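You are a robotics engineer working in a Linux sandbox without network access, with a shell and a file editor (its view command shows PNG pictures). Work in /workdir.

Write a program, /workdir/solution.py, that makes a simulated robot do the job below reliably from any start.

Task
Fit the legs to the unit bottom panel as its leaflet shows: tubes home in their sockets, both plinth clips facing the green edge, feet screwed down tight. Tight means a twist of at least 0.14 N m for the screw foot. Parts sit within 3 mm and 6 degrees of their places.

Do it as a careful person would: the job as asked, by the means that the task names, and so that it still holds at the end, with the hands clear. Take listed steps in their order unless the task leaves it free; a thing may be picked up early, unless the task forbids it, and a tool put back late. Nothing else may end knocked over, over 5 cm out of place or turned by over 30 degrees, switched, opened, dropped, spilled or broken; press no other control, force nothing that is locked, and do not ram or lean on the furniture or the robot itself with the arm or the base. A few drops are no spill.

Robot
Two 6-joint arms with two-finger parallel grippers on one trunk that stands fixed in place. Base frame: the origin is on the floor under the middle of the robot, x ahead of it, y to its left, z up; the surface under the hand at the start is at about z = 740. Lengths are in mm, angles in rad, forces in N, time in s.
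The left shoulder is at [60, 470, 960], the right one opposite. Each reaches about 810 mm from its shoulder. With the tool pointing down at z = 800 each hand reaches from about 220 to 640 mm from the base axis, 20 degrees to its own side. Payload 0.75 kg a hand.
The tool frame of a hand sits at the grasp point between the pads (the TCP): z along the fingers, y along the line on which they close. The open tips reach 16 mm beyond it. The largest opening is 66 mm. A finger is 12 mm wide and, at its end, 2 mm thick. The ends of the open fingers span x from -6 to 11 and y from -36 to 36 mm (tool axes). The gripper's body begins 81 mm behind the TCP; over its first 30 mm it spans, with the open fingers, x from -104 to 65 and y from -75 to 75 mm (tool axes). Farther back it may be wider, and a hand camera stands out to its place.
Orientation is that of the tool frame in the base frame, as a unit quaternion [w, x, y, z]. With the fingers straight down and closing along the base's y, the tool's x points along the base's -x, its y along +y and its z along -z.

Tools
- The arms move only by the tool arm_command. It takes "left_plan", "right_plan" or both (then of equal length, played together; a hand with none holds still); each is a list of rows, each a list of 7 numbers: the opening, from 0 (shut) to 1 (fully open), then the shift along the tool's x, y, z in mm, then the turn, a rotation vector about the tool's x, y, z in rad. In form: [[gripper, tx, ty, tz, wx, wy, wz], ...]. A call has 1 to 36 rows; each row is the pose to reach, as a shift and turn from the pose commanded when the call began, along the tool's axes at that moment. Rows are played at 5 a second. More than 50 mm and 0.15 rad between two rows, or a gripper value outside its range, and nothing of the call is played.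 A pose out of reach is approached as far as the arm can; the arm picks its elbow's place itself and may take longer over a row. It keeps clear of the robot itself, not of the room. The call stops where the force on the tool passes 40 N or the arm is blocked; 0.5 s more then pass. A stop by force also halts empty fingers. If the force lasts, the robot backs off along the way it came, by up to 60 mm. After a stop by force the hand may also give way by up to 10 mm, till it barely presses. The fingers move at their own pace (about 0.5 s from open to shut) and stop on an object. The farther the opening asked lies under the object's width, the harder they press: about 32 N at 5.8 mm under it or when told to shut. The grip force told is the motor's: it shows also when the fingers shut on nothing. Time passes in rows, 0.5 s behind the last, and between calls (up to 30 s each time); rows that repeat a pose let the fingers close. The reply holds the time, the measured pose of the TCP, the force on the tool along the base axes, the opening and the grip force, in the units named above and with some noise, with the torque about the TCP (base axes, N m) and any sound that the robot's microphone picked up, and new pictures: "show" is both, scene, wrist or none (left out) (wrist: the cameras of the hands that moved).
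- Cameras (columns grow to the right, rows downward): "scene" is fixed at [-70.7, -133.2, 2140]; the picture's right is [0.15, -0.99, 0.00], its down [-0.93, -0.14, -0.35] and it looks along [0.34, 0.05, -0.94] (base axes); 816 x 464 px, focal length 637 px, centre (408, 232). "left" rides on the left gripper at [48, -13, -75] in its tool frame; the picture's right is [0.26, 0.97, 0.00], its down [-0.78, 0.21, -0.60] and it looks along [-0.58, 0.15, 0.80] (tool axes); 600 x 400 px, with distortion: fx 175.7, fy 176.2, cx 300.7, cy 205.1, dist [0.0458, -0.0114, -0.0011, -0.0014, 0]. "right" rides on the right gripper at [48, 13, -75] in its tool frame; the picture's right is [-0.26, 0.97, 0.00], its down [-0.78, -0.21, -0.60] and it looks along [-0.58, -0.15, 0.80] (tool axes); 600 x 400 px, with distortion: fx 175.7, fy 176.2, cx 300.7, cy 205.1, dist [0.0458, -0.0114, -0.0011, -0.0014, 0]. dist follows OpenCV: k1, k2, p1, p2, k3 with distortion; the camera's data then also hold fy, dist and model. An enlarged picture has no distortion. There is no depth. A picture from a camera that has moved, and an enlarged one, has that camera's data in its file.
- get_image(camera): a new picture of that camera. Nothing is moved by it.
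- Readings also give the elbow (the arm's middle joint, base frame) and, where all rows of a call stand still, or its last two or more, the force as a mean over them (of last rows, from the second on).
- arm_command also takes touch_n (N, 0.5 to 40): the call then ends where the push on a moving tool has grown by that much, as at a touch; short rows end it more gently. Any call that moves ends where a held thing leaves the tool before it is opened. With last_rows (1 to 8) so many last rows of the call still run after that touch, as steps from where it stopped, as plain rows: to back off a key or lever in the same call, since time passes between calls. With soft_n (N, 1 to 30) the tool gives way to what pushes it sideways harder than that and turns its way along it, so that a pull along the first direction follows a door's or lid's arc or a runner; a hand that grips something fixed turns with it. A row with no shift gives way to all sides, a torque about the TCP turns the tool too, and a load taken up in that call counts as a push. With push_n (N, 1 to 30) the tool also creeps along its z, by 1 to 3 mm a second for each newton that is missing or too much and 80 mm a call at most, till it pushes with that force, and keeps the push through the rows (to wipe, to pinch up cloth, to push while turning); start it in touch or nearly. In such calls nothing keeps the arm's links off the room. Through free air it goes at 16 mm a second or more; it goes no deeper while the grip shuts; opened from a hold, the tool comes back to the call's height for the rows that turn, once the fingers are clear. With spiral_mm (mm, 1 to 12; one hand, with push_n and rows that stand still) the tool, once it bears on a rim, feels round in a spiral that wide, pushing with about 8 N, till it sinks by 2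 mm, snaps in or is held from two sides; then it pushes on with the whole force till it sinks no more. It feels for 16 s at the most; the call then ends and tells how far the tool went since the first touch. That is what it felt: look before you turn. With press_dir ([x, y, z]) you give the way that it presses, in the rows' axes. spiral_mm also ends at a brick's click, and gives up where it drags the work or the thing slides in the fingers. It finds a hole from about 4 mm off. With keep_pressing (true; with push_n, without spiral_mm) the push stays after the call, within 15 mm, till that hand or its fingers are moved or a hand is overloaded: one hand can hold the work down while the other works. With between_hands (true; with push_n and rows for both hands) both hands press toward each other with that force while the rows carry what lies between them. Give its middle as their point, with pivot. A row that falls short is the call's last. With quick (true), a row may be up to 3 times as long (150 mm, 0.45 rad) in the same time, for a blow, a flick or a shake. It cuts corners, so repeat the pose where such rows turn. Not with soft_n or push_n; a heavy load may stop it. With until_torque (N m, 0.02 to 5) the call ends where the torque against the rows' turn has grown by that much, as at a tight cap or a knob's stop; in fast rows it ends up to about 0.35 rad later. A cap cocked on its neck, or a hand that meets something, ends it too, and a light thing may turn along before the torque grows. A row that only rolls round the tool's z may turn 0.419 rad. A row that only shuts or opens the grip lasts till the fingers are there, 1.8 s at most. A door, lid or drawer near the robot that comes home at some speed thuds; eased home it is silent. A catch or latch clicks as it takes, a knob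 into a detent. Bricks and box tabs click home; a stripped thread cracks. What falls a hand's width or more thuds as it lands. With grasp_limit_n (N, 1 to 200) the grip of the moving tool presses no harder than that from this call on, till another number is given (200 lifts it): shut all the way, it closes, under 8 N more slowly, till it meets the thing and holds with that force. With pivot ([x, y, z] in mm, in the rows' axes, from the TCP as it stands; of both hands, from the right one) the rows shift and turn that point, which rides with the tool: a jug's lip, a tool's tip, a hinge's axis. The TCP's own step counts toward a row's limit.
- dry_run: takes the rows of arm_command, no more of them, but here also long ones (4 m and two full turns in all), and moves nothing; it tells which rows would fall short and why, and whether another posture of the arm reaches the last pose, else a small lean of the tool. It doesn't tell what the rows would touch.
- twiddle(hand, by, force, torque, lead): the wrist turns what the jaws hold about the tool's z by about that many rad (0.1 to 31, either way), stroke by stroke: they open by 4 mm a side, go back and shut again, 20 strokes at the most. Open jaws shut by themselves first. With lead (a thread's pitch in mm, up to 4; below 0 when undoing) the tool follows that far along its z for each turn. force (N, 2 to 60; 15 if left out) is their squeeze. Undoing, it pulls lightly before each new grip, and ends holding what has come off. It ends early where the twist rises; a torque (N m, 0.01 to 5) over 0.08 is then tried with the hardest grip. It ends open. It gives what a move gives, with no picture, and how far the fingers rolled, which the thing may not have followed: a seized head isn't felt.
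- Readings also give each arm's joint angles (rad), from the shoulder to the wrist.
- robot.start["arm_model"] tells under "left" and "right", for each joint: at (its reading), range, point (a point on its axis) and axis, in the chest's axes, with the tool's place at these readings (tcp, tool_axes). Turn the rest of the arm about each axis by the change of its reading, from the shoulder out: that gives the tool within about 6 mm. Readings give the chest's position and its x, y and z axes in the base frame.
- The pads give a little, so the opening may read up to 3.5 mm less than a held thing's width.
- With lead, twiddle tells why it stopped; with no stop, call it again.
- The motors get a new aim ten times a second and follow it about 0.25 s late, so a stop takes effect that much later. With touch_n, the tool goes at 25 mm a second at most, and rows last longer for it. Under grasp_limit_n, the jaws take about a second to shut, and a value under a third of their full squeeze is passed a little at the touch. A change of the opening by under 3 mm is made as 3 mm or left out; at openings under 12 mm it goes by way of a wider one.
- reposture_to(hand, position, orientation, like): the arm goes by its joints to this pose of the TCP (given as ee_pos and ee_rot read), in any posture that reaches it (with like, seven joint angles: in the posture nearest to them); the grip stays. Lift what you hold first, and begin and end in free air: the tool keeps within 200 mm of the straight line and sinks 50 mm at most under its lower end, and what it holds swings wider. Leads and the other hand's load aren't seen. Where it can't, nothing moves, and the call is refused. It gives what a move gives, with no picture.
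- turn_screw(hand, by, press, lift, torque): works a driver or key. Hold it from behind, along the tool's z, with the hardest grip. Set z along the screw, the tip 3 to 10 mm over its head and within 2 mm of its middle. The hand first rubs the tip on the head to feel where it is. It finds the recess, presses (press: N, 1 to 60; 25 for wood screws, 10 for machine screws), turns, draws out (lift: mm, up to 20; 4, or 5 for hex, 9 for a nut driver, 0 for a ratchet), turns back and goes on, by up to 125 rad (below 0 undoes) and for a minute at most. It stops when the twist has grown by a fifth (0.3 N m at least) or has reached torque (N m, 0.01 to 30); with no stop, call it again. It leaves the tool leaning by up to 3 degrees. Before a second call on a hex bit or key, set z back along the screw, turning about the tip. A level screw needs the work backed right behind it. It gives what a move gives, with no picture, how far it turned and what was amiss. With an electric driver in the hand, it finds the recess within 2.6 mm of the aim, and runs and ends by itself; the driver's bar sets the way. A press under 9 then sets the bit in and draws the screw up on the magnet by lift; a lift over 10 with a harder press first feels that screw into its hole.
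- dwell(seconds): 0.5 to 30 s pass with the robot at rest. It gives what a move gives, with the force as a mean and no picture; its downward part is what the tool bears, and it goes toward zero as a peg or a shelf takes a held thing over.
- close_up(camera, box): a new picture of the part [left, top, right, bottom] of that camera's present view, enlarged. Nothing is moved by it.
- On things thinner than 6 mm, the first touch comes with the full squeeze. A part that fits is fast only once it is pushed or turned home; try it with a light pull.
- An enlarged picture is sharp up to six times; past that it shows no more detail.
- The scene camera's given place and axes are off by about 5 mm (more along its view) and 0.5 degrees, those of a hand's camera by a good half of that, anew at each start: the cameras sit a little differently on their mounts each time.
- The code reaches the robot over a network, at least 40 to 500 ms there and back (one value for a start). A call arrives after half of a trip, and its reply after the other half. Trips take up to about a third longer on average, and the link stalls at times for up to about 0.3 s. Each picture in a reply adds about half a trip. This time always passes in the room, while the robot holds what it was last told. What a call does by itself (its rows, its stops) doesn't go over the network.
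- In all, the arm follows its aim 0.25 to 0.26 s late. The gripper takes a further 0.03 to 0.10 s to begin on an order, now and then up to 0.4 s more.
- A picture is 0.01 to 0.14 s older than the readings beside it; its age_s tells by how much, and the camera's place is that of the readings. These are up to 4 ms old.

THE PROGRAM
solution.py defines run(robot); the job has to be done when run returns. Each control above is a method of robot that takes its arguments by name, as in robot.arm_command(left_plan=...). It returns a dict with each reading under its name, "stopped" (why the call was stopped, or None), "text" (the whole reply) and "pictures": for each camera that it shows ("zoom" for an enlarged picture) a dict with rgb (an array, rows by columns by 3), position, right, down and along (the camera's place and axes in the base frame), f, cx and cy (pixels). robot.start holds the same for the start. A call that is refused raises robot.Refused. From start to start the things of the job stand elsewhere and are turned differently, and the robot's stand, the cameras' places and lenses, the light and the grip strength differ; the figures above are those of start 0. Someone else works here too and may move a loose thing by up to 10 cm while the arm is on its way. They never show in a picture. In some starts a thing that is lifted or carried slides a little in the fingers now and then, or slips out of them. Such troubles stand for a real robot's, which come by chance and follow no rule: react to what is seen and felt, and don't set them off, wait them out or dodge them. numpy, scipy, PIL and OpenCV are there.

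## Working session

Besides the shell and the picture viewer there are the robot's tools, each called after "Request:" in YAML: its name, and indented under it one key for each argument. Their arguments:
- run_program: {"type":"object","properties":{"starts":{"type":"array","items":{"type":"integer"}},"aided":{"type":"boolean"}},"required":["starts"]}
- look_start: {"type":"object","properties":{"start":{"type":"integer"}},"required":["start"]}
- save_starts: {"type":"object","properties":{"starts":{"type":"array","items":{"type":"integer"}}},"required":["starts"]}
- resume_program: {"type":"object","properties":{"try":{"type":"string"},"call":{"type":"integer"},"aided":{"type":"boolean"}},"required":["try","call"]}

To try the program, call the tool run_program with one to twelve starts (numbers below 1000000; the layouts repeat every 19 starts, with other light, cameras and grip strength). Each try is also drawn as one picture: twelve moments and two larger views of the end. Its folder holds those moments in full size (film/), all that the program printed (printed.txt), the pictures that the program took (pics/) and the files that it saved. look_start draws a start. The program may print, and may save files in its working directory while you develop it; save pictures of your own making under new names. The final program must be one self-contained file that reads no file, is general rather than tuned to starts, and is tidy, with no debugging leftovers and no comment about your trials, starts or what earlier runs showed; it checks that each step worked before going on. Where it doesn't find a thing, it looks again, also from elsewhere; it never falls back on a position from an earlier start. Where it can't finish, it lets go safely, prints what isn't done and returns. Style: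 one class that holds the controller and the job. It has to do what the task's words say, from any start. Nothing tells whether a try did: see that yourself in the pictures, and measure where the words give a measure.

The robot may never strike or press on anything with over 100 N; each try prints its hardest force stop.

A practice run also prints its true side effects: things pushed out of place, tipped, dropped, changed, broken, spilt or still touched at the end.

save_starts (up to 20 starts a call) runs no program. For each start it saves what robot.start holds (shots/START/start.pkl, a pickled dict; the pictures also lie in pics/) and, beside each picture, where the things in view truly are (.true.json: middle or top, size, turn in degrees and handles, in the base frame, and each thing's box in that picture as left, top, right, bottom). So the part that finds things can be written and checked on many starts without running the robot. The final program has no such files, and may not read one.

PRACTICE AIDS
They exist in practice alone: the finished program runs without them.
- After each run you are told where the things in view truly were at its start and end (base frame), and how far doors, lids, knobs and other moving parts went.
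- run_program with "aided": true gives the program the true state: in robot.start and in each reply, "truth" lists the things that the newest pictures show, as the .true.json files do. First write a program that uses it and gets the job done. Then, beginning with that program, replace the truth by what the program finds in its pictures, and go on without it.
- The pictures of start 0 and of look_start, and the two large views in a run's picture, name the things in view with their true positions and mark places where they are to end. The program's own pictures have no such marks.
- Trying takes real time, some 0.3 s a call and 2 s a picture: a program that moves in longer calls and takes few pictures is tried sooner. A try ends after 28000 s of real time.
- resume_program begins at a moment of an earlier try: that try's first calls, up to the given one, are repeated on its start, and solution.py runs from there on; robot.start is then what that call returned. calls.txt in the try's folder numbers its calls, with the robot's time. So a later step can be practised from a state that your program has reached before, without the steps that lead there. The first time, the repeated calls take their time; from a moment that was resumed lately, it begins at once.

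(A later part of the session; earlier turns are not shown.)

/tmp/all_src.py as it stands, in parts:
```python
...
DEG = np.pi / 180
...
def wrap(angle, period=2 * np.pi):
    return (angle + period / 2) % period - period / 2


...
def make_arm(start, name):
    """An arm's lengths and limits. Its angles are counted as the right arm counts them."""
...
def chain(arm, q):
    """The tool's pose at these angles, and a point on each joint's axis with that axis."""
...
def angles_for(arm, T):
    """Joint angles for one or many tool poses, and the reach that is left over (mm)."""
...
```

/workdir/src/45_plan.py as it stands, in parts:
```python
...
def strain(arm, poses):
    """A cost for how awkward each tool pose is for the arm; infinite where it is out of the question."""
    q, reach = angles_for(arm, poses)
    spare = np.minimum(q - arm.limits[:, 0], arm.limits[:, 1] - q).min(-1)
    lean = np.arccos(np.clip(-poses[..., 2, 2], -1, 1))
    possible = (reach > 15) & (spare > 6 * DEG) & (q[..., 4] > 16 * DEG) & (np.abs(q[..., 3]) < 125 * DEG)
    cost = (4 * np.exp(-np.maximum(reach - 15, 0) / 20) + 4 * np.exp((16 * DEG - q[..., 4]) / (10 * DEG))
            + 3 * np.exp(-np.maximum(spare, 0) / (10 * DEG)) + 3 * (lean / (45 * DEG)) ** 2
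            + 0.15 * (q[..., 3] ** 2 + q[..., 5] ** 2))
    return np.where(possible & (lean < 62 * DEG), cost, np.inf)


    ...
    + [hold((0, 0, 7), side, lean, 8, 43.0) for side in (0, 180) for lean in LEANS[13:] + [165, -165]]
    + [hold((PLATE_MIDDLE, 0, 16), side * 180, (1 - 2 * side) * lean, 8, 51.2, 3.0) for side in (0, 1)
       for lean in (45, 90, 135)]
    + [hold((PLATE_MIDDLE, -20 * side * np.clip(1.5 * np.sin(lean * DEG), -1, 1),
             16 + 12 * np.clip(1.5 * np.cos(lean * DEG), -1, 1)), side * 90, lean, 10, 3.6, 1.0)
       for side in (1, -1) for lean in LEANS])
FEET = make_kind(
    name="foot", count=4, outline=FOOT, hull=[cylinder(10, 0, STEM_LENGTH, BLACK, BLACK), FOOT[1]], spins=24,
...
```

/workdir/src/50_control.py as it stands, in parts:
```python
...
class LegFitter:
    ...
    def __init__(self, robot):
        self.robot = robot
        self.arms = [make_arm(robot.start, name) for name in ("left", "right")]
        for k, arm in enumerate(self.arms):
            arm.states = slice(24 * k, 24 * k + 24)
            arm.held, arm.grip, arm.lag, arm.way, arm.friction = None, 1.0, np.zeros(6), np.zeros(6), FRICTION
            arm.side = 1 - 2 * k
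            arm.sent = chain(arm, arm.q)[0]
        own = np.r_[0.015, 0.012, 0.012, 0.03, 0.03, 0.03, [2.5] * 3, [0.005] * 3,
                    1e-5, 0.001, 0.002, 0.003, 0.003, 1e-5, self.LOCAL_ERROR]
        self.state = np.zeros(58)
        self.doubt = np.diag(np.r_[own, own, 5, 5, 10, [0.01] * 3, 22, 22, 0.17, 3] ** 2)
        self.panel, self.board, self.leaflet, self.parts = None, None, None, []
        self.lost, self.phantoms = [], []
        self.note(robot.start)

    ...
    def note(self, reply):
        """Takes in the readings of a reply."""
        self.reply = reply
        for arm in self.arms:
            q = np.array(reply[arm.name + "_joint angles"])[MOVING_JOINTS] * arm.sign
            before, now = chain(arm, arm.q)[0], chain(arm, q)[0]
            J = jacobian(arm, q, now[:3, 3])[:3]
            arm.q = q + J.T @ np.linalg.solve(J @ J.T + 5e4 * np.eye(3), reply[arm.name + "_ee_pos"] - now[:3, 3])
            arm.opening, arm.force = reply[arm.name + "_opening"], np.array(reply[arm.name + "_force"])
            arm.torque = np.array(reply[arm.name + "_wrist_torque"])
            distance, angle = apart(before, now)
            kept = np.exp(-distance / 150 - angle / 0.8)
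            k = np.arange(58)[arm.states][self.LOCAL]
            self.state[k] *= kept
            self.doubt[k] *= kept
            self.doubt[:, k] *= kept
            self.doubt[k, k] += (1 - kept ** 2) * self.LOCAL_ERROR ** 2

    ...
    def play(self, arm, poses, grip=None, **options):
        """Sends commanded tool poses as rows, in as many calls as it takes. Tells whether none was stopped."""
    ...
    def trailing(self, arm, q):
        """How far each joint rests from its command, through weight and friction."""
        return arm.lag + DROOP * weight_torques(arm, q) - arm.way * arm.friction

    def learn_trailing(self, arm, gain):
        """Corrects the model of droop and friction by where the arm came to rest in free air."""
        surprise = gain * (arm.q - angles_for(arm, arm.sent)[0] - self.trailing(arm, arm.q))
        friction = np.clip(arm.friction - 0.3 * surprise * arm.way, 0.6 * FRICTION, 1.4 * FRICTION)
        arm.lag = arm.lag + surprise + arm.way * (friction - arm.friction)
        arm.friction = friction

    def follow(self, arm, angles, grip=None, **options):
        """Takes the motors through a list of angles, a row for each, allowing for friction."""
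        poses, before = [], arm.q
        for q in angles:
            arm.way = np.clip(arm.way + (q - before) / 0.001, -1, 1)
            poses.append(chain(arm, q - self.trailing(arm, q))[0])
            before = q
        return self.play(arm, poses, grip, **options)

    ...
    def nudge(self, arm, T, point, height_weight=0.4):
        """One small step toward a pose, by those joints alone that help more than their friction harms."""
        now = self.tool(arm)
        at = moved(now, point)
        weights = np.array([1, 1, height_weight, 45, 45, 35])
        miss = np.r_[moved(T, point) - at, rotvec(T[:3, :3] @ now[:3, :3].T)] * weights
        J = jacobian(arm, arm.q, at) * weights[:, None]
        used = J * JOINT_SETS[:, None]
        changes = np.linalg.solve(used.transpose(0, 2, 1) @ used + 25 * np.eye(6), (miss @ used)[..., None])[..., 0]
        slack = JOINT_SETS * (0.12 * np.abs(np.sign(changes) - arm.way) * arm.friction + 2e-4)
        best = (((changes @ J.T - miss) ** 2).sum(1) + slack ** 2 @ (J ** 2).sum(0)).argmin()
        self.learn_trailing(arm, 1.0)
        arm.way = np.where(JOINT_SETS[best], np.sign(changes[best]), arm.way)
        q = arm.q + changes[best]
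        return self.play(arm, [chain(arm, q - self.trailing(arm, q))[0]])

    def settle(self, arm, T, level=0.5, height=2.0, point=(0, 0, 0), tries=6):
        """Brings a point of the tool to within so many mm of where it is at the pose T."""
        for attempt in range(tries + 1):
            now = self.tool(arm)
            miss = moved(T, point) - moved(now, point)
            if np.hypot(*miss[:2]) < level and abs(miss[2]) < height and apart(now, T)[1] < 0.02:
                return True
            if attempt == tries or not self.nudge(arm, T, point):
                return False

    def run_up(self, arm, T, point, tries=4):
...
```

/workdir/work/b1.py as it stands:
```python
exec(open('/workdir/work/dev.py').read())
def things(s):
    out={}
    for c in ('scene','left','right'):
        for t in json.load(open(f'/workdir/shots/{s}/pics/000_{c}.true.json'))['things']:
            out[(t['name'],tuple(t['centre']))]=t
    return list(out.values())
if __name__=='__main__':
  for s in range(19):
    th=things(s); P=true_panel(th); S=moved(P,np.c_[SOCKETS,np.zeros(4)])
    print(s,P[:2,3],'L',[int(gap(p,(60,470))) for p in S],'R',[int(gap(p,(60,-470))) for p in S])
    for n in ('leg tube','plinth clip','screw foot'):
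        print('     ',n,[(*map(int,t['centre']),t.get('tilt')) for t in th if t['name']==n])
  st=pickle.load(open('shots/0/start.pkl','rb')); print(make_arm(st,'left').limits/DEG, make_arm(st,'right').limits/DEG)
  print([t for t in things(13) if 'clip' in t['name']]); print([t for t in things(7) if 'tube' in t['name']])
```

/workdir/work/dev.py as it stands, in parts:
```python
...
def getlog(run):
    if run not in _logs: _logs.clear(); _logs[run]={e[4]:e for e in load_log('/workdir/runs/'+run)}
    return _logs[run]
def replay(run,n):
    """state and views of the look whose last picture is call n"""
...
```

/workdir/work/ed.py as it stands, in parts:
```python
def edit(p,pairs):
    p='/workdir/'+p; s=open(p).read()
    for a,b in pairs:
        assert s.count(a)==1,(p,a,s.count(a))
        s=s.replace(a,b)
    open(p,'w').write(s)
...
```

```bash
cd /workdir; cat src/10_geometry.py src/30_vision.py; cat work/dev.py; cat work/ctx.sh work/show.sh work/sum.sh; ls
```

```text
from contextlib import suppress
from types import SimpleNamespace as Record

import cv2
import numpy as np
from scipy.spatial import ConvexHull
from scipy.spatial.transform import Rotation

DEG = np.pi / 180
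UP = np.array([0.0, 0.0, 1.0])


# ---------------------------------------------------------------- geometry

def pose(R=np.eye(3), p=(0, 0, 0)):
    T = np.eye(4)
    T[:3, :3], T[:3, 3] = R, p
    return T


def inverse(T):
    return pose(T[:3, :3].T, -T[:3, :3].T @ T[:3, 3])


def rot(vector):
    return cv2.Rodrigues(np.asarray(vector, float))[0]


def rotvec(R):
    return Rotation.from_matrix(R).as_rotvec()


def shift(x=0.0, y=0.0, z=0.0):
    return pose(p=(x, y, z))


def upright(p, yaw=0.0):
    return pose(rot(UP * yaw), p)


def step(twist):
    """The pose for a shift and a rotation vector."""
    return pose(rot(twist[3:]), twist[:3])


def twist_of(T):
    return np.r_[T[:3, 3], rotvec(T[:3, :3])]


def moved(T, points):
    return np.asarray(points, float) @ T[:3, :3].T + T[:3, 3]


def adjoint(T):
    """Carries small twists from the frame T into the frame that T is given in."""
    R = T[:3, :3]
    return np.block([[R, np.cross(T[:3, 3], R.T).T], [np.zeros((3, 3)), R]])


def unit(v):
    return v / np.maximum(np.linalg.norm(v, axis=-1, keepdims=True), 1e-9)


def wrap(angle, period=2 * np.pi):
    return (angle + period / 2) % period - period / 2


def bearing(v):
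    return np.arctan2(v[1], v[0])


def flat(angle):
    return np.array([np.cos(angle), np.sin(angle), 0.0])


def gap(a, b):
    """Level distance between two points."""
    return float(np.hypot(a[0] - b[0], a[1] - b[1]))


def attitude(heading, lean):
    """Tool axes with the jaws level and the fingers leaning from straight down toward a heading."""
    return rot(UP * heading) @ rot([0, np.pi - lean, 0])


def orthonormal(M):
    u, _, vt = np.linalg.svd(np.asarray(M, float))
    return u @ vt


def between(A, B, share):
    """The pose that share of the way from A to B."""
    turn = rotvec(A[:3, :3].T @ B[:3, :3])
    return pose(A[:3, :3] @ rot(turn * share), A[:3, 3] + (B[:3, 3] - A[:3, 3]) * share)


def apart(A, B):
    """Distance and angle between two poses."""
    d = twist_of(inverse(A) @ B)
    return np.linalg.norm(d[:3]), np.linalg.norm(d[3:])


# ---------------------------------------------------------------- pictures

def make_view(picture, T=None):
    """A picture with its lens, its pose, and its brightness, warmth and greenness as channels."""
    rgb = picture["rgb"].astype(np.float32) / 255
    light = cv2.GaussianBlur(rgb.mean(2), (0, 0), 0.6)
    r, g, b = cv2.split(cv2.GaussianBlur(rgb, (0, 0), 0.9))
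    warmth, greenness = (r - b) / (r + b + 0.25), (2 * g - r - b) / (r + b + 0.25)
    told = pose(orthonormal(np.array([picture[k] for k in ("right", "down", "along")]).T), picture["position"])
    return Record(rgb=rgb, tones=np.dstack([light, warmth, greenness]), told=told, T=told if T is None else T,
                  f=np.array([picture["f"], picture.get("fy", picture["f"])]),
                  centre=np.array([picture["cx"], picture["cy"]]), dist=np.array(picture["dist"]) if "dist" in picture else None,
                  size=np.array(rgb.shape[1::-1]), screens=[])


def project(view, points):
    """Pixels of points given in the base frame."""
    p = (points - view.T[:3, 3]) @ view.T[:3, :3]
    xy = p[..., :2] / np.maximum(p[..., 2:], 1e-2)
    if view.dist is not None:
        k1, k2, p1, p2, k3 = view.dist
        x, y = xy[..., 0], xy[..., 1]
        r2 = np.minimum(x * x + y * y, 4.6)
        gain = 1 + r2 * (k1 + r2 * (k2 + r2 * k3))
        xy = np.stack([x * gain + 2 * p1 * x * y + p2 * (r2 + 2 * x * x),
                       y * gain + 2 * p2 * x * y + p1 * (r2 + 2 * y * y)], -1)
    return xy * view.f + view.centre - 0.5


def in_picture(view, pixels, margin=3):
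    return ((pixels > margin) & (pixels < view.size - 1 - margin)).all(-1)


def sample(image, pixels):
    """The image's values at pixels, an array of shape (rows, columns, 2)."""
    pixels = np.clip(pixels, -1e4, 1e4).astype(np.float32)
    return cv2.remap(image, pixels, None, cv2.INTER_LINEAR, borderMode=cv2.BORDER_REPLICATE)


def visible_edges(view, shape, T, others=(), spacing=3.0, margin=3):
    """The edges of a shape that show in a view: points (own frame), the directions across them
    and the step in tone that is expected along those directions."""
    eye = view.T[:3, 3]
    local, along = edge_points(shape, moved(inverse(T), eye), spacing)
    points, along = moved(T, local), along @ T[:3, :3].T
    across = np.cross(along, unit(points - eye))
    keep = in_picture(view, project(view, points), margin) & (np.linalg.norm(across, axis=1) > 0.25)
    local, points, along, across = local[keep], points[keep], along[keep], unit(across[keep])
    count = len(points)
    rays = unit(np.vstack([points + 0.4 * across, points - 0.4 * across]) - eye)
    depth, tone, owner = cast([(shape, T), *others], eye, rays)
    distance = np.linalg.norm(points - eye, axis=1)
    nearer = np.where(depth[:count] < depth[count:], owner[:count], owner[count:])
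    change = tone[:count] - tone[count:]
    outline = (owner[:count] != owner[count:]) & (nearer == 0)
    keep = ((owner[:count] == 0) | (owner[count:] == 0)) & ((np.abs(change).sum(1) > 0.05) | outline)
    keep &= np.abs(np.minimum(depth[:count], depth[count:]) - distance) < 6
    keep &= cast(view.screens, eye, rays[:count])[0] > distance
    R = T[:3, :3]
    return Record(points=local[keep], along=along[keep] @ R, across=across[keep] @ R, change=change[keep])


def edge_frames(view, edges, T):
    """Pixels of the edge points, and the normals to the edges there."""
    points = moved(T, edges.points)
    pixels = project(view, points)
    along = unit(project(view, points + 0.2 * edges.along @ T[:3, :3].T) - pixels)
    normal = np.c_[-along[:, 1], along[:, 0]]
    side = ((project(view, points + 0.2 * edges.across @ T[:3, :3].T) - pixels) * normal).sum(1)
    return pixels, normal * np.where(side < 0, -1, 1)[:, None]


def match_edges(view, edges, T, reach):
    """For each edge point the best step of tone within reach pixels: where it is, the normal, its strength."""
    pixels, normal = edge_frames(view, edges, T)
    offsets = np.arange(-reach - 1.5, reach + 1.6, 0.5)
    line = pixels[:, None] + normal[:, None] * offsets[:, None]
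    along = np.c_[-normal[:, 1], normal[:, 0]][:, None]
    profile = sum(sample(view.tones, line + k * along) for k in (-1.5, 0, 1.5)) / 3
    slope = profile[:, 4:] - profile[:, :-4]
    response = np.maximum((slope[..., :2] * unit(edges.change)[:, None]).sum(2), 0.55 * np.linalg.norm(slope, axis=2))
    offsets = offsets[2:-2]
    peak = (response[:, 1:-1] >= response[:, :-2]) & (response[:, 1:-1] > response[:, 2:])
    strength = response[:, 1:-1] / (0.15 + np.minimum(profile[:, 5:-1, 0], profile[:, 1:-5, 0]))
    merit = np.where(peak, np.tanh(strength / 0.5) * (1 - 0.5 * (offsets[1:-1] / reach) ** 2), 0)
    best, rows = merit.argmax(1), np.arange(len(pixels))
    a, b, c = (response[rows, best + k] for k in range(3))
    found = offsets[best + 1] + 0.25 * np.clip((c - a) / np.maximum(2 * b - a - c, 1e-6), -1, 1)
    strength = np.where(merit[rows, best] > 0, strength[rows, best], 0)
    return pixels + normal * found[:, None], normal, strength


def unseen(T):
    return Record(T=T, information=np.zeros((6, 6)), seen=0, share=0.0, presence=0.0)


def fit(views, shape, T, prior, others=(), reach=(8, 4, 2), spacing=3.0, start=None):
    """Fits a shape's edges to pictures. T is the expected pose and prior the covariance (or the six
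    deviations) of a twist in its frame. Gives the pose, the pictures' information about such a twist,
    the number of edge points in view, the share of them that was found, and that share if faint and
    loosely matching edges count too."""
    prior = np.asarray(prior, float)
    stiffness = np.linalg.inv(np.diag(prior ** 2) if prior.ndim == 1 else prior)
    now = T if start is None else start
    sharpest = max(view.f[0] for view in views)
    for pixels in reach:
        sets = []
        for view in views:
            edges = visible_edges(view, shape, now, others, spacing)
            if len(edges.points):
                own = max(2.0, round(pixels * view.f[0] / sharpest))
                sets.append((view, edges, own, *match_edges(view, edges, now, own)))
        if not sets:
            return unseen(T)
        for narrowing in (1.0, 0.6, 0.4, 0.3):
            information, pull, seen, found, hinted = np.zeros((6, 6)), np.zeros(6), 0.0, 0.0, 0.0
            for view, edges, own, target, normal, strength in sets:
                at = project(view, moved(now, edges.points))
                miss = ((target - at) * normal).sum(1)
                J = np.stack([((project(view, moved(now @ step(d), edges.points)) - at) * normal).sum(1) / d.sum()
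                              for d in np.diag([0.02] * 3 + [2e-4] * 3)], 1)
                width = max(0.7, own * narrowing)
                trust = np.clip(np.linalg.norm(edges.change, axis=1) / 0.25, 0.4, 1)
                weight = trust * np.clip(strength / 0.15, 0, 1) ** 2 / (1 + (miss / width) ** 2) ** 2
                weight /= (0.8 + 0.2 * own) ** 2
                information += J.T @ (J * weight[:, None])
                pull += J.T @ (weight * miss)
                seen += trust.sum()
                found += trust @ ((strength > 0.06) & (np.abs(miss) < 1.5))
                hinted += trust @ ((strength > 0.04) & (np.abs(miss) < np.clip(view.f[0] / 300, 1.5, 2.5)))
            now = now @ step(np.linalg.solve(information + stiffness, pull - stiffness @ twist_of(inverse(T) @ now)))
    return Record(T=now, information=information, seen=seen, share=found / seen, presence=hinted / seen)


def agreement(view, edges, poses, blur):
    """How well the edges agree with a picture at each of many poses, from 0 to 1; blur in pixels."""
    if not len(edges.points):
        return np.zeros(len(poses))
    tones = cv2.GaussianBlur(view.tones, (0, 0), blur)
    poses = np.asarray(poses)
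    R, p = poses[:, :3, :3].transpose(0, 2, 1), poses[:, None, :3, 3]
    points = edges.points @ R + p
    pixels = project(view, points)
    normal = unit(project(view, points + 0.2 * edges.across @ R) - pixels) * (1 + blur)
    a, b = sample(tones, pixels + normal), sample(tones, pixels - normal)
    strength = ((a - b)[..., :2] * unit(edges.change)).sum(2) / (0.15 + np.minimum(a[..., 0], b[..., 0]))
    trust = np.minimum(1, np.linalg.norm(edges.change, axis=1) / 0.25)
    return (np.tanh(strength / 0.5) * in_picture(view, pixels)) @ trust / trust.sum()


def locate(views, shape, T, prior, others=(), spacing=2.0):
    """Like fit, with the first view searched beforehand, coarse to fine, where the pose is unsure by some pixels."""
    view, edges = views[0], visible_edges(views[0], shape, T, others, 3 * spacing)
    if len(edges.points) < 8:
        return unseen(T)
    twists = np.random.default_rng(0).standard_normal((3, 800, 6)) @ np.linalg.cholesky(prior).T
    pixels = np.array([project(view, moved(T @ step(twist), edges.points)) for twist in [np.zeros(6), *twists[0, :30]]])
    unsure, leaders = np.median(np.linalg.norm(pixels - pixels[0], axis=2)), T[None]
    for draws, scale in zip(twists, (1.3, 0.5, 0.2)):
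        if unsure * scale > 2:
            guesses = np.resize(leaders, (len(draws), 4, 4)) @ [step(scale * twist) for twist in draws]
            leaders = guesses[np.argsort(-agreement(view, edges, guesses, min(unsure * scale / 4, 6)))[:20]]
    best = max((fit(views[:1], shape, T, prior, others, (8, 4, 2) if unsure > 6 else (4, 2), 1.5 * spacing, start)
                for start in [T, *leaders[:3 * (len(leaders) > 1)]]), key=lambda found: found.share)
    return fit(views, shape, T, prior, others, (9, 5, 3), spacing, best.T) if len(views) > 1 else best
import glob, pickle, json, time, sys, os
import numpy as np
np.set_printoptions(precision=2,suppress=True,linewidth=200)
_src=''.join(open(_f).read() for _f in sorted(glob.glob('/workdir/src/[0-8]*.py')))
open('/tmp/all_src.py','w').write(_src)
exec(compile(_src,'/tmp/all_src.py','exec'))
def load_pic(path):
    p=json.load(open(path[:-4]+'.json')); p['rgb']=cv2.imread(path)[:,:,::-1].copy(); return p
def draw(view,things,scale=1,others=(),im=None,col=(0,255,0),spacing=2.0):
    if im is None: im=cv2.resize((view.rgb[:,:,::-1]**0.7*255).astype(np.uint8),None,fx=scale,fy=scale,interpolation=cv2.INTER_CUBIC)
    for shape,T in things:
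        e=visible_edges(view,shape,T,others,spacing)
        for u,v in project(view,moved(T,e.points)): cv2.circle(im,(int(((u+.5)*scale-.5)*16),int(((v+.5)*scale-.5)*16)),10,col,-1,cv2.LINE_AA,4)
    return im
def tile(ims,cols,out):
    h=max(i.shape[0] for i in ims); w=max(i.shape[1] for i in ims); rows=(len(ims)+cols-1)//cols
    M=np.zeros((rows*h,cols*w,3),np.uint8)
    for k,i in enumerate(ims):
        y,x=divmod(k,cols); M[y*h:y*h+i.shape[0],x*w:x*w+i.shape[1]]=i
    cv2.imwrite(out,M)
def read_pose(r,h):
    w,x,y,z=r[h+'_ee_rot']; return pose(Rotation.from_quat([x,y,z,w]).as_matrix(),r[h+'_ee_pos'])
def true_panel(things):
    t=[t for t in things if t['name']=='unit bottom panel'][0]
    return upright([*t['centre'][:2],PANEL_Z],(t['yaw']+90)*DEG)
def load_mark(path):
    n,d,extra=pickle.load(open(path,'rb')); J=LegFitter.__new__(LegFitter); J.__dict__.update(d); return J,extra
def load_log(run):
    f=open(run+'/log.pkl','rb'); out=[]
    while f.peek(1):
        e=pickle.load(f)
        if isinstance(e,list): return e
        out.append(e)
    return out
def load_survey(run,mark='mark_end.pkl'):
    J,_=load_mark(run+'/'+mark); lg=load_log(run); views=[]; truth={}
    for i,(n,k,r,snap) in enumerate(lg):
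        for t in r.get('truth') or []:
            if not any(t['name']==o['name'] and gap(t['centre'],o['centre'])<5 for o in truth.values()): truth[len(truth)]=t
        if n=='get_image':
            c=k['camera']; a=None if c=='scene' else J.arms[c=='right']
            if a: a.opening=snap['opening'][c=='right']
            views.append(J.view_of(r['pictures'][c],a))
    truth=list(truth.values()); D=J.panel@inverse(true_panel(truth)); D=shift(*(J.panel[:3,3]-true_panel(truth)[:3,3]))
    return J,views,truth,D
def ortho(view,T,x0,x1,y0,y1,res=1.0):
    X,Y=np.meshgrid(np.arange(x1,x0,-res),np.arange(y1,y0,-res),indexing='ij')
    return (sample(view.rgb,project(view,moved(T,np.stack([X,Y,0*X],-1))))[:,:,::-1]**0.8*255).astype(np.uint8).copy()
def grid(im,x0,x1,y0,y1,res,st=20):
    for x in range(int(np.ceil(x0/st))*st,x1,st):
        r=int((x1-x)/res); cv2.line(im,(0,r),(im.shape[1],r),(255,255,0) if x%100 else (0,0,255),1) if x%100==0 else cv2.line(im,(0,r),(12,r),(255,255,0),1); cv2.putText(im,str(x),(12,r+3),0,0.35,(255,255,0))
    for y in range(int(np.ceil(y0/st))*st,y1,st):
        c=int((y1-y)/res); cv2.line(im,(c,0),(c,im.shape[0] if y%100==0 else 12),(0,0,255),1); cv2.putText(im,str(y),(c-10,22),0,0.33,(255,255,0))
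    return im
import io
class _U(pickle.Unpickler):
    def persistent_load(s,n): return globals()[n]
_logs={}
def getlog(run):
    if run not in _logs: _logs.clear(); _logs[run]={e[4]:e for e in load_log('/workdir/runs/'+run)}
    return _logs[run]
def replay(run,n):
    """state and views of the look whose last picture is call n"""
    lg=getlog(run)
    while not lg[n][3]: n-=1
    es=[lg[n-1],lg[n]] if lg[n][0]=='close_up' else [lg[n]]
    J=LegFitter.__new__(LegFitter); J.__dict__.update(_U(io.BytesIO(es[0][3])).load())
    fresh(J)
    c=es[0][1]['camera']; arm=None if c=='scene' else J.arms[c=='right']
    views=[J.view_of(list(e[2]['pictures'].values())[0],arm) for e in es]
    J.truth=es[0][2].get('truth'); return J,arm,views
def getmark(run,n):
    k,d,extra=_U(open('/workdir/runs/%s/mark_%s.pkl'%(run,n),'rb')).load(); J=LegFitter.__new__(LegFitter); J.__dict__.update(d); return fresh(J)
def fresh(J):
    if 'lost' not in vars(J): J.lost=[]; J.phantoms=[]
    for a in J.arms:
        if a.held: k=a.held.part.kind; a.held.shape=TUBE if k is TUBES and len(a.held.shape[0].outline)==6 else k.outline
    for p in J.parts+[a.held.part for a in J.arms if a.held]:
        for k in ('grasps','fittings'): vars(p).setdefault(k,0)
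        if p.failures.shape[1]!=len(p.kind.holds): p.failures=np.zeros((2,len(p.kind.holds)))
    return J
def bright(view,g=0.6,scale=1):
    return cv2.resize((view.rgb[:,:,::-1]**g*255).astype(np.uint8),None,fx=scale,fy=scale,interpolation=cv2.INTER_CUBIC)
for _n in ('trace','trace2','trace3','trace4','trace5'): setattr(LegFitter,_n,lambda *a:None)
#!/bin/bash
# ctx.sh run pattern before after
grep -v "MARK\|panel True" /workdir/runs/$1/log.txt | sed 's/array(//g; s/  */ /g; s/; the commanded.*//' | grep -m1 -B$3 -A$4 -- "$2" | cut -c1-135
#!/bin/bash
# show.sh run from to : terse log lines
grep -v "MARK\|panel True\| other\|opening\|settle" /workdir/runs/$1/log.txt | sed 's/array(//g; s/  */ /g; s/; the commanded.*//; s/\[ /[/g' | cut -c1-120 | sed -n "$2,$3p"
#!/bin/bash
# sum.sh 022: one line per start + troubles
cd /workdir/runs; for r in $(ls -d $1_* | sort -V); do f=$r/log.txt
echo "$r $(grep END $f | cut -d' ' -f3,7,9) miss:$(grep -c 'lower False' $f) search:$(grep -c SEARCH $f) thread:$(grep thread $f | awk '{printf "%s/%s ",$2,$4}') clip:$(grep 'seated clip' $f | awk '{printf "%s ",$NF}')"
grep "TROUBLE\|Error" $f | cut -c1-110 | sed 's/^ */   /' | head -7; done
__pycache__
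pics
runs
shots
snap
solution.py
src
start0
work
```

```bash
cd /workdir; work/ctx.sh 023_start4 "STOPPED" 12 4; cat > work/j1.py <<'E'
exec(open('/workdir/work/dev.py').read())
lg=getlog('023_start4')
for n in range(284,296):
    nm,k,r,snap,_=lg[n]
    if nm!='arm_command': print(n,nm); continue
    h='left' if 'left_plan' in k else 'right'; P=np.array(k[h+'_plan'])
    print(n,h,len(P),'last',P[-1].round(2),'q',(np.array(r[h+'_joint angles'])/DEG).round(0), (r['stopped'] or '')[:60])
    if n in (289,290): print((P[:,4:]).round(2).tolist()); print(r['text'][:400])
E
python3 work/j1.py
```

```text
 #225 stroke 335 True F [-1.3 0.8 -0.2] M [11. 23. 8.] t 373.2
 opening 66.0 65.6 0.0
 settle [ 0.8 -0.8 3. 1. ] -> 2 [ 1.2 -0.4 2.1 0.3]
 opening 47.0 50.5 17.1
 #235 stroke 335 True F [-4.5 3.4 0. ] M [-19. -17. 9.] t 387.7
 opening 66.0 65.5 0.0
 settle [0.2 3.1 2.1 1.1] -> 2 [-0.1 1.5 -2. 0.6]
 opening 47.0 50.2 17.5
 #245 stroke 335 True F [-0.9 0.7 0.6] M [ 5. -7. 7.] t 402.5
 opening 66.0 66.0 0.1
 settle [-2.4 0.9 -1.1 1.1] -> 2 [ 0.1 -1.1 -1. 0.2]
 opening 47.0 50.3 16.8
 #253 STOPPED stopped in row 6 (left hand): the torque grew by the amount asked
 #253 stroke 118 False F [-0.4 1.8 0.2] M [ -6. -5. -33.] t 413.8
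 opening 66.0 66.0 0.0
 settle [-0.4 0.3 -0.5 0.5] -> 0 [-0.4 0.3 -0.5 0.5]
 opening 0 50.7 27.4
284 get_image
285 close_up
286 right 19 last [   1.    450.33 -167.07 -361.65    0.4     0.65    1.22] q [ -8. -26.   0. 122.  -4.  83.  -8.] 
287 left 28 last [   1.     54.99 -361.4     8.54    0.02    0.     -1.59] q [ 53.   8.   0.  96.  -2.  76. 152.] 
288 get_image
289 close_up
290 left 24 last [ 1.   13.03  0.37 87.65 -0.02  0.01  1.89] q [ 54.  14.   0. 100.  -1.  64.  43.] 
[[-0.0, -0.0, 0.14], [-0.0, -0.0, 0.28], [-0.0, -0.0, 0.42], [-0.0, -0.0, 0.56], [-0.0, -0.0, 0.7], [-0.01, -0.0, 0.84], [-0.01, -0.0, 0.98], [-0.01, -0.0, 1.12], [-0.01, -0.01, 1.26], [-0.01, -0.01, 1.4], [-0.01, -0.01, 1.54], [-0.01, -0.01, 1.68], [-0.01, -0.01, 1.82], [-0.01, -0.01, 1.96], [-0.01, -0.01, 2.1], [-0.02, -0.01, 2.24], [-0.02, -0.0, 2.19], [-0.02, -0.0, 2.14], [-0.02, 0.0, 2.08], [-0.02, 0.0, 2.02], [-0.02, 0.01, 1.96], [-0.02, 0.01, 1.92], [-0.02, 0.01, 1.89], [-0.02, 0.01, 1.89]]
time_s: 479.2
left_ee_pos: [304.5, 138.4, 915.5]
left_ee_rot: [0.016, 0.099, 0.995, -0.01]
left_force: [-7.1, 10.2, 25.4]
left_wrist_torque: [-0.5, 0.56, -0.46]
left_opening: 65.3
left_finger_force: 0.0
left_joint angles: [0.939, 0.244, 0.0, 1.742, -0.01, 1.119, 0.745]
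left_elbow: [137.0, 365.0, 1237.0]
right_ee_pos: [277.3, -513.6, 1023.2]
right_ee_rot: [0.0, -0.003, 0.999, -0.035]
right_force: [
291 left 16 last [ 1.   -8.39 -3.32  9.98 -0.02 -0.04 -2.23] q [ 58.  17.   0.  96.  -1.  63. 171.] 
292 left 1 last [  1.   -22.75 -25.45  16.31  -0.03  -0.08  -0.11] q [ 57.  17.   0.  96.  -1.  64. 172.] stopped in row 1 (left hand): the force on the tool passed i
293 left 1 last [0.71 0.   0.   0.   0.   0.   0.  ] q [ 57.  17.   0.  96.  -1.  64. 172.] 
294 left 1 last [0.89 0.   0.   0.   0.   0.   0.  ] q [ 57.  17.   0.  96.  -1.  64. 172.] 
295 left 4 last [  0.89  -6.52 -23.33 -36.09   0.01  -0.07  -0.16] q [ 55.  17.   0.  93.  -1.  70. 175.] 
```

```bash
cd /workdir; work/ctx.sh 023_start4 "#292 STOPPED" 22 3 | cut -c1-110; cat > work/j1.py <<'E'
exec(open('/workdir/work/dev.py').read())
lg=getlog('023_start4')
for n in range(280,290):
    nm,k,r,snap,_=lg[n]
    if nm!='arm_command': print(n,nm); continue
    h='left' if 'left_plan' in k else 'right'; P=np.array(k[h+'_plan'])
    print(n,h,len(P),'last',P[-1].round(2),'q',(np.array(r[h+'_joint angles'])/DEG).round(0), (r['stopped'] or '')[:60])
    if n in (287,): print((P[:,6]).round(2).tolist()); print(r['text'][-500:])
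for n in (285,289):
    J,arm,v=replay('023_start4',n); a=J.arms[0]; print(n,a.lag/DEG,a.q/DEG,angles_for(a,a.sent)[0]/DEG,a.limits.T/DEG)
E
python3 work/j1.py
```

```text
 refit foot 0.77 0.85/307 [-0.5 0.1 -0.5 -0.3 -0. 0. ] err[ 1.3 0.1 -0.5] tilt 0/0
thread 0.0 left -0.5
BRING foot 3
 plan ('right', 'lean 29 w 52', 'cost 6.9', [ 389.5, -303.4, 770.5]), '->', 3, None)
 #265 panel False 0.00 0.00/0 [0. 0. 0. 0. 0. 0.]
 refit foot 0.57 0.67/302 [-1. -1.3 2.5 0.3 1.4 -0. ] err[0.2 1.4 1. ] tilt 1/6
 other foot 0.80 0.95/128 [-0.3 -1.6 1.4 -0.7 0.6 0. ] err[ 1.1 1.7 -0.2] tilt 1/0
 settle [-0.3 -1. 0.8 0.5] -> 0 [-0.3 -1. 0.8 0.5]
 opening 0 50.7 27.9
 #270 panel False 0.00 0.00/0 [0. 0. 0. 0. 0. 0.]
 hold 0.81/313 [ 1. 3.4 -0.5 5.2 -1.7 -0. ] err[0.7 2.7 0.9] tilt 5/6
 put_on #270
 hold 0.95/312 [-0. -0. -0. -0.1 0. 0. ] err[ 1.2 -0.4 0.6] tilt 0/1
 refit tube 0.93 0.94/244 [ 1.2 -0. 0.2 -0. -0.8 -0. ] err[ 1.1 -0.4 -0. ] tilt 0/0 yawerr 1.2
 run_up 4 [1.8 1.2 1. 0.3]
 #281 lower True foot [1.6 1.3 0.7 0.3] F [-0.8 -1.2 3.5]
 opening 66.0 65.6 0.0
 refit foot 0.90 0.93/339 [-0.2 -0.7 0.1 -0.4 -0. -0. ] err[ 1.2 -0.4 0.1] tilt 0/0
 seated foot True [-0.1 -0.3 0.1] yaw -15.0
TIGHTEN 3
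 window left lean 0 335
 refit foot 0.75 0.81/302 [-0.5 -0.4 2.5 -0.5 -0.3 0. ] err[ 1.6 -0.6 2.7] tilt 1/0
 #292 STOPPED stopped in row 1 (left hand): the force on the tool passed its limit at 48 N (the readings are f
 settle [ -5.4 3.9 12.7 130.5] -> 2 [-13.2 -27.7 15.6 5.4]
 opening 47.0 46.9 0.1
TROUBLE #293 the fingers missed the foot
280 right 3 last [ 0.    3.82  0.58  5.86 -0.   -0.   -0.  ] q [68. 43.  0. 61. -1. 41. -7.] 
281 right 2 last [ 0.    1.99 -0.03  2.27  0.    0.    0.  ] q [68. 43.  0. 61. -1. 41. -7.] 
282 right 1 last [1. 0. 0. 0. 0. 0. 0.] q [68. 43.  0. 61. -1. 41. -7.] 
283 right 5 last [  1.    -7.7   -4.06 -99.24   0.01  -0.01   0.01] q [68. 28.  0. 73. -1. 44. -6.] 
284 get_image
285 close_up
286 right 19 last [   1.    450.33 -167.07 -361.65    0.4     0.65    1.22] q [ -8. -26.   0. 122.  -4.  83.  -8.] 
287 left 28 last [   1.     54.99 -361.4     8.54    0.02    0.     -1.59] q [ 53.   8.   0.  96.  -2.  76. 152.] 
[-0.15, -0.29, -0.44, -0.58, -0.73, -0.87, -1.02, -1.16, -1.31, -1.45, -1.6, -1.74, -1.89, -2.03, -2.18, -2.32, -2.47, -2.37, -2.26, -2.16, -2.06, -1.96, -1.87, -1.78, -1.69, -1.63, -1.59, -1.59]
eft_elbow: [119.9, 389.0, 1248.9]
right_ee_pos: [277.8, -513.5, 1023.5]
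right_ee_rot: [0.0, -0.003, 0.999, -0.036]
right_force: [3.6, 0.6, 1.0]
right_wrist_torque: [-0.05, -0.04, -0.08]
right_opening: 65.6
right_finger_force: 0.1
right_joint angles: [-0.134, -0.456, 0.0, 2.136, -0.07, 1.452, -0.134]
right_elbow: [-18.1, -459.0, 1255.8]
left joints allow a turn about the tool's z of: [5.585, -0.349]
chest position: [0.2, -0.1, 960.0]
chest axes: [[1.0, 0.0, 0.0], [0.0, 1.0, 0.0], [0.0, 0.0, 1.0]]
288 get_image
289 close_up
285 [   1.24    2.99    0.99   -0.75   -4.59 -209.72] [ 10.87 -18.2  121.64   0.1   76.11   3.9 ] [  7.86 -26.94 121.26   0.87  84.57  -4.09] [[-175. -104.    2. -175. -105. -175.]
 [ 175.   70.  178.  175.  126.  175.]]
289 [   1.29    1.33    3.9    -0.38   -5.63 -123.58] [ -53.39    7.95   95.82    1.61   75.86 -151.72] [ -55.01    9.37   86.2     1.51   83.78 -158.25] [[-175. -104.    2. -175. -105. -175.]
 [ 175.   70.  178.  175.  126.  175.]]
```

```bash
cd /workdir; cat > work/j1.py <<'E'
exec(open('/workdir/work/dev.py').read())
lg=getlog('023_start4')
for n in range(205,262):
    nm,k,r,snap,_=lg[n]
    if nm!='arm_command':
        if nm=='get_image':
            J,arm,v=replay('023_start4',n); print(n,(J.arms[0].lag/DEG).round(1), (J.state[:6]/DEG).round(1))
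        continue
    h='left' if 'left_plan' in k else 'right'; P=np.array(k[h+'_plan'])
    if h=='left' and abs(P[-1,6])>0.001: print(n,len(P),P[-1,6].round(2),'q6 %.1f'%(r[h+'_joint angles'][6]/DEG), (r['stopped'] or '')[:30],end=' | ')
E
python3 work/j1.py
```

```text
206 14 0.74 q6 4.9  | 207 [-0.   0.1 -0.3 -0.1  0.3  0.2] [ 0.3 -0.  -0.1 -0.5  0.2  7.2]
209 36 -2.35 q6 139.9  | 210 11 -0.62 q6 175.1  | 211 1 -0.0 q6 175.1  | 213 6 2.34 q6 42.6  | 214 6 2.34 q6 -91.2  | 215 3 1.17 q6 -158.9  | 217 6 -2.34 q6 -25.8  | 218 6 -2.34 q6 108.4  | 219 3 -1.17 q6 174.3  | 220 1 -0.02 q6 175.1  | 221 1 -0.01 q6 175.1  | 223 6 2.34 q6 42.3  | 224 6 2.34 q6 -91.4  | 225 3 1.17 q6 -158.3  | 227 6 -2.34 q6 -25.7  | 228 6 -2.34 q6 108.1  | 229 3 -1.17 q6 174.5  | 230 1 -0.01 q6 174.8  | 231 1 -0.01 q6 175.2  | 233 6 2.34 q6 42.6  | 234 6 2.34 q6 -91.8  | 235 3 1.17 q6 -158.4  | 237 6 -2.34 q6 -26.1  | 238 6 -2.34 q6 108.2  | 239 3 -1.17 q6 174.9  | 240 1 -0.0 q6 175.1  | 243 6 2.34 q6 42.8  | 244 6 2.34 q6 -90.7  | 245 3 1.17 q6 -158.0  | 247 6 -2.34 q6 -25.3  | 248 6 -2.34 q6 108.6  | 249 3 -1.17 q6 174.7  | 250 1 -0.01 q6 175.0  | 251 1 -0.01 q6 175.1  | 253 6 2.34 q6 56.3 stopped in row 6 (left hand):  | 255 6 -2.07 q6 174.8  | 257 24 1.22 q6 164.5 stopped in row 6 (left hand):  | 259 5 -0.26 q6 175.2  | 260 [   0.2    0.3    1.6   -0.7   -2.1 -354.9] [ 0.2 -0.  -0.1 -0.5  0.2  7.2]
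```

```bash
cd /workdir; cat work/ed.py; cat work/c1.py; cat work/par.sh; work/par.sh work/c1.py $(seq 0 18) > /tmp/c1_before.txt 2>&1; grep -c . /tmp/c1_before.txt; head -c 1500 /tmp/c1_before.txt
```

```text
def edit(p,pairs):
    p='/workdir/'+p; s=open(p).read()
    for a,b in pairs:
        assert s.count(a)==1,(p,a,s.count(a))
        s=s.replace(a,b)
    open(p,'w').write(s)
def swap(p,a,b,new):
    """replace from marker a up to marker b (None: the end)"""
    p='/workdir/'+p; s=open(p).read(); i=s.index(a); j=len(s) if b is None else s.index(b,i+1)
    open(p,'w').write(s[:i]+new+s[j:])
exec(open('/workdir/work/b1.py').read().split("if __name__")[0])
def world(s):
    st=pickle.load(open(f'/workdir/shots/{s}/start.pkl','rb'))
    J=LegFitter(Record(start=st)); th=pickle.load(open('/workdir/work/truths.pkl','rb'))[s]
    J.panel=true_panel(th); J.parts=[]
    for t in th:
        c=np.array(t['centre']); y=(t.get('yaw',0)+90)*DEG
        if 'board' in t['name']: J.board=upright([*c[:2],BOARD_Z],y)
        if 'leaflet' in t['name']: J.leaflet=upright([*c[:2],TABLE_Z],y)@shift(-96.5)@pose(rot([0,28.7*DEG,0]))
        if t['name']=='leg tube':
            T=upright(c-[0,0,48],y) if t['tilt']<45 else upright([*c[:2],740])@TUBES.rests[1].T
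            J.parts.append(Record(kind=TUBES,T=T,socket=None,done=False,moves=0,failures=0))
        if t['name']=='plinth clip':
            T=upright(c-[0,0,16],y)@shift(8) if t['tilt']<45 else upright([*c[:2],740],4*DEG)@CLIPS.rests[1].T
            J.parts.append(Record(kind=CLIPS,T=T,socket=None,done=False,moves=0,failures=0))
        if t['name']=='screw foot': J.parts.append(Record(kind=FEET,T=upright(c-[0,0,22]),socket=None,done=False,moves=0,failures=0))
    if J.leaflet is None: J.leaflet=J.board@shift(190,0,-9)@pose(rot([0,28.7*DEG,0]))
    return J
if __name__=='__main__':
  for s in map(int,sys.argv[1:]):
    J=world(s); out=[]; t0=time.time()
    for kind,socks,a in ((TUBES,range(4),0),(CLIPS,range(2),0),(FEET,range(4),1)):
        for k in sorted(socks,key=lambda k:-gap(moved(J.panel,[*SOCKETS[k],0]),J.arms[a].shoulder)):
            txt=kind.name[0]+str(k)+':'
            for n in range(6):
                m=J.plan_move(kind,k)
                if m is None: txt+='FAIL'; break
                l=m.hold.lean/DEG
                txt+='%s%d'%(m.arm.name[0].upper(),round(l))+('p' if m.hold.width<5 else '')+('[%d]'%m.cost if n==0 else '')
                m.part.moves+=1; m.part.socket=m.socket; m.part.T=m.T if m.socket is None else shift(*SOCKETS[m.socket],kind.seat)
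                if m.socket==k:
                    m.part.done=True
                    if kind is FEET: m.part.T=shift(z=-12)@m.part.T
                    break
                txt+='>n%d>'%m.socket if m.socket is not None else '>(%d,%d%s)>'%(*moved(inverse(J.panel),moved(m.T,kind.middle))[:2].round(),'' if m.T[2,2]>.9 else ' ly')
            out.append(txt)
    print(s,'%.0fs'%(time.time()-t0),' '.join(out),flush=True)
#!/bin/bash
# par.sh script args...: runs the script on two halves of the args
s=$1; shift; n=$#; h=$(( (n+1)/2 )); a=("$@")
(OMP_NUM_THREADS=1 OPENBLAS_NUM_THREADS=1 python3 $s "${a[@]:0:h}" > /tmp/o1 2>&1 & OMP_NUM_THREADS=1 OPENBLAS_NUM_THREADS=1 python3 $s "${a[@]:h}" > /tmp/o2 2>&1; wait); cat /tmp/o1 /tmp/o2
19
0 2s t3:L0[19]>(-90,35)>R20 t1:L40[8] t2:L20[4] t0:L20[4] c1:L40p[11] c0:L-40p[11] f2:R40[10] f0:R30[4] f3:R10[2] f1:R-10[1]
1 5s t3:L90[36]>(-90,0 ly)>L50 t1:L20[4] t2:L20[4] t0:L20[5] c1:L0[7] c0:L0[9] f2:L10[2] f0:R-20[22]>(-90,-35)>L0 f3:R30[6] f1:R20[2]
2 3s t3:L30[5] t1:L20[4] t2:L20[4] t0:L20[4] c1:L0[7] c0:L-40p[10] f2:L20[7] f0:R-20[23]>(-90,-35)>L0 f3:R40[7] f1:R20[3]
3 2s t3:L0[19]>(-90,35)>R20 t1:L30[6] t2:L20[4] t0:L20[4] c1:L40p[11] c0:L0[7] f2:R50[12] f0:R30[5] f3:R10[2] f1:R0[2]
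4 4s t0:L40[10] t2:L20[4] t1:L20[4] t3:L20[4] c0:L50p[17] c1:L0[9] f1:R50[12] f3:R30[6] f0:R10[3] f2:R0[2]
5 4s t3:L30[6] t1:L-120[43]>(0,35 ly)>R60 t2:L20[5] t0:L30[8] c1:L10[11] c0:L0[11] f2:R50[12] f0:R30[6] f3:R-10[2] f1:R0[2]
6 2s t3:L0[22]>(-90,35)>R30 t1:L30[8] t2:L30[5] t0:L20[4] c1:L40p[11] c0:L0[6] f2:R-10[21]>(-90,-35)>L20 f0:R40[10] f3:R30[6] f1:R20[3]
7 4s t3:L105[40]>(-90,0 ly)>R40 t1:L120[41]>(-90,0 ly)>R50 t2:L20[4] t0:L20[4] c1:L40p[11] c0:L0[7] f2:R-10[21]>(-90,-35)>L20 f0:R40[10] f3:R30[5] f1:R10[2]
8 3s t3:L-90[43]>(-45,35 ly)>R40 t1:L30[6] t2:L20[4] t0:L20[4] c1:L40p[12] c0:L0[7] f2:R50[14] f0:R30[6] f3:R20[3] f1:R0[1]
9 5s t3:L105[55]>(-90,0 ly)>R50>(0,-35)>R30 t1:L40[8] t2:L30[5] t0:L20[4] c1:L40p[11] c0:L0[7] f2:R-10[21]>(-90,-35)>L20 f0:R40[8] f3:R-30[5] f1:R10[2]
10 2s t3:R40[11] t1:L50[14] t2:L40[8] t0:L20[3] c1:L10p[29]>(-90,0)>R0 c0:L0[9] f2:R50[14] f0:R30[5] f3:R20[3] f1:R0[1]
11 2s t3:L10[21]>(-90,35)>R20 t1:L50[13] t2:L30[8] t0:L20[4] c1:L40p[12] c0:L0[8
```

```bash
cd /workdir/runs; for r in $(ls -d 022_* 023_* | sort -V); do echo "$r $(awk '/BRING clip/{c=1} /BRING foot/{c=0} c&&/plan \(/{gsub(/[\047,()]/,""); printf "%s%s/w%s ",substr($2,1,1),$4,$6} c&&/TROUBLE/{printf "! "}' $r/log.txt)"; done
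```

```text
022_start2 l0/w43 l0/w43 
022_start3 l10/w3 r0/w43 l0/w43 
022_start4 l0/w3 r10/w43 l0/w43 
022_start5 l10/w43 l0/w43 
022_start6 l10/w3 r20/w43 l0/w43 ! l0/w43 ! l-10/w3 l0/w43 
022_start8 l0/w3 r0/w43 l0/w43 
022_start9 l0/w3 r10/w43 l0/w43 
022_start10 l10/w3 r0/w43 l0/w43 
022_start11 l10/w3 r0/w43 ! ! l10/w43 r10/w43 ! ! ! ! 
022_start12 l10/w3 r0/w43 l0/w43 
022_start15 l-20/w43 ! l-20/w43 ! l-20/w43 l0/w43 
022_start16 l-20/w43 l0/w43 
023_start0 l40/w3 ! r0/w43 l-40/w3 
023_start1 l0/w43 l0/w43 
023_start2 l0/w43 l-40/w3 
023_start4 l50/w3 l0/w43 
023_start5 l10/w43 l0/w43 
023_start7 l40/w3 l0/w43 
023_start11 l40/w3 l0/w43 l0/w43 
023_start12 l40/w3 l0/w43 
023_start13 l90/w43 l40/w43 l0/w43 
023_start14 l40/w3 ! ! ! l40/w3 r40/w3 l-10/w43 
023_start17 l29/w3 ! l-45/w51 l0/w43 
023_start18 l-29/w3 l-45/w51 ! l10/w43 
```

```bash
cd /workdir; python3 - <<'E'
exec(open('work/ed.py').read())
edit('src/45_plan.py',[("8, 51.2, 3.0) for side","8, 51.2, 10.0) for side"),
("side * 90, lean, 10, 3.6, 1.0)\n","side * 90, lean, 10, 3.6,\n            1.0 if abs(lean) < 15 else 10.0)\n"),
("    spare = np.minimum(q - arm.limits[:, 0], arm.limits[:, 1] - q).min(-1)\n","    spare = np.minimum(q - arm.offsets - arm.limits[:, 0], arm.limits[:, 1] - q + arm.offsets).min(-1)\n")])
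edit('src/50_control.py',[
("""        self.robot = robot
        self.arms = [make_arm(robot.start, name) for name in ("left", "right")]
        for k, arm in enumerate(self.arms):
            arm.states = slice(24 * k, 24 * k + 24)
""","""        self.robot, self.state = robot, np.zeros(58)
        self.arms = [make_arm(robot.start, name) for name in ("left", "right")]
        for k, arm in enumerate(self.arms):
            arm.states = slice(24 * k, 24 * k + 24)
"""),
("        self.state = np.zeros(58)\n        self.doubt","        self.doubt"),
("""            arm.torque = np.array(reply[arm.name + "_wrist_torque"])
""","""            arm.torque, arm.offsets = np.array(reply[arm.name + "_wrist_torque"]), self.state[arm.states][self.OFFSETS]
"""),
("""        surprise = gain * (arm.q - angles_for(arm, arm.sent)[0] - self.trailing(arm, arm.q))
""","""        surprise = gain * wrap(arm.q - angles_for(arm, arm.sent)[0] - self.trailing(arm, arm.q))
"""),
("""    def learn_trailing(self""","""    def command_for(self, arm, q):
        \"\"\"The pose to command for the motors to come to rest at these angles.\"\"\"
        return chain(arm, np.clip(q - self.trailing(arm, q), *arm.limits.T))[0]

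    def learn_trailing(self"""),
("poses.append(chain(arm, q - self.trailing(arm, q))[0])","poses.append(self.command_for(arm, q))"),
("""        q = arm.q + changes[best]
        return self.play(arm, [chain(arm, q - self.trailing(arm, q))[0]])""","""        return self.play(arm, [self.command_for(arm, arm.q + changes[best])])"""),
("""            if attempt == tries or not self.nudge(arm, T, point):
                return False
""","""            if attempt == tries or not self.nudge(arm, T, point):
                return False
""")])
E
sed -n '/def nudge/,/def run_up/p' src/50_control.py | head -5; grep -n "settle(\|nudge(" src/*.py
```

```text
    def nudge(self, arm, T, point, height_weight=0.4):
        """One small step toward a pose, by those joints alone that help more than their friction harms."""
        now = self.tool(arm)
        at = moved(now, point)
        weights = np.array([1, 1, height_weight, 45, 45, 35])
src/50_control.py:201:    def nudge(self, arm, T, point, height_weight=0.4):
src/50_control.py:216:    def settle(self, arm, T, level=0.5, height=2.0, point=(0, 0, 0), tries=6):
src/50_control.py:223:            if attempt == tries or not self.nudge(arm, T, point):
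src/70_handle.py:70:        self.settle(arm, T, 1.8, tries=2)
src/75_screw.py:42:            self.settle(arm, self.panel @ shift(*foot.T[:3, 3]) @ grasps[0], 1.5, 1.5, tries=2)
```

```bash
cd /workdir/runs; cat 02[23]_*/log.txt | grep settle | python3 -c "
import sys,re,numpy as np
A=np.array([[float(x) for x in re.findall(r'-?\d+\.?\d*',l)] for l in sys.stdin])
d0=np.linalg.norm(A[:,:3],axis=1); d1=np.linalg.norm(A[:,5:8],axis=1)
print(len(A)); 
for v in (d0,A[:,3],d1,np.hypot(A[:,5],A[:,6]),A[:,8]): print(np.sort(v)[-8:].round(1), np.percentile(v,[50,99]).round(1))"
```

```text
1114
[17.4 17.6 18.  18.1 19.1 19.7 20.6 20.7] [ 1.6 16.5]
[  2.    2.    2.    2.1   2.2   2.3   2.4 130.5] [0.4 2. ]
[ 4.4  4.8  5.3  5.3  6.   6.2  9.  34.4] [1.2 3.9]
[ 3.   3.   3.1  3.1  3.2  3.8  4.2 30.7] [0.9 2.7]
[1.3 1.3 1.4 1.4 1.5 1.5 1.5 5.4] [0.4 1.2]
```

```bash
cd /workdir; work/par.sh work/c1.py $(seq 0 18) > /tmp/c1_after.txt 2>&1; sed -E 's/ t[0-3]:.* (c[01]:[^ ]* [^f]*) f[0-3]:.*/ \1/' /tmp/c1_after.txt | cut -c1-10 >/dev/null; python3 - <<'E'
import re
for l in open('/tmp/c1_after.txt'): print(l.split()[0], l[l.index(' c'):l.index(' f')])
E
```

```text
0  c1:L10p[26]>(-90,0)>R0 c0:L0[7]
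1  c1:L0[7] c0:L0[9]
2  c1:L0[7] c0:L0[10]
3  c1:L10p[26]>(-90,0)>R0 c0:L0[7]
4  c0:L0p[27]>(0,0)>R10 c1:L0[9]
5  c1:L10[11] c0:L0[11]
6  c1:L40p[29] c0:L0[6]
7  c1:L40p[29] c0:L0[7]
8  c1:L0p[27]>(-90,0)>R0 c0:L0[7]
9  c1:L40p[29] c0:L0[7]
10  c1:L10p[29]>(-90,0)>R0 c0:L0[9]
11  c1:L10p[29]>(-90,0)>R0 c0:L0[8]
12  c1:L10p[25]>(-90,0)>R0 c0:L0[9]
13  c1:L90[50]>(90,370 ly)>L-30>(-45,0)>L0 c0:L0[10]
14  c1:L20[15] c0:L0[9]
15  c1:L-20[10] c0:L0[7]
16  c1:L-20[12] c0:L0[6]
17  c1:L0p[31]>(-90,0)>R20 c0:L0[7]
18  c1:L20[12] c0:L0[11]
```

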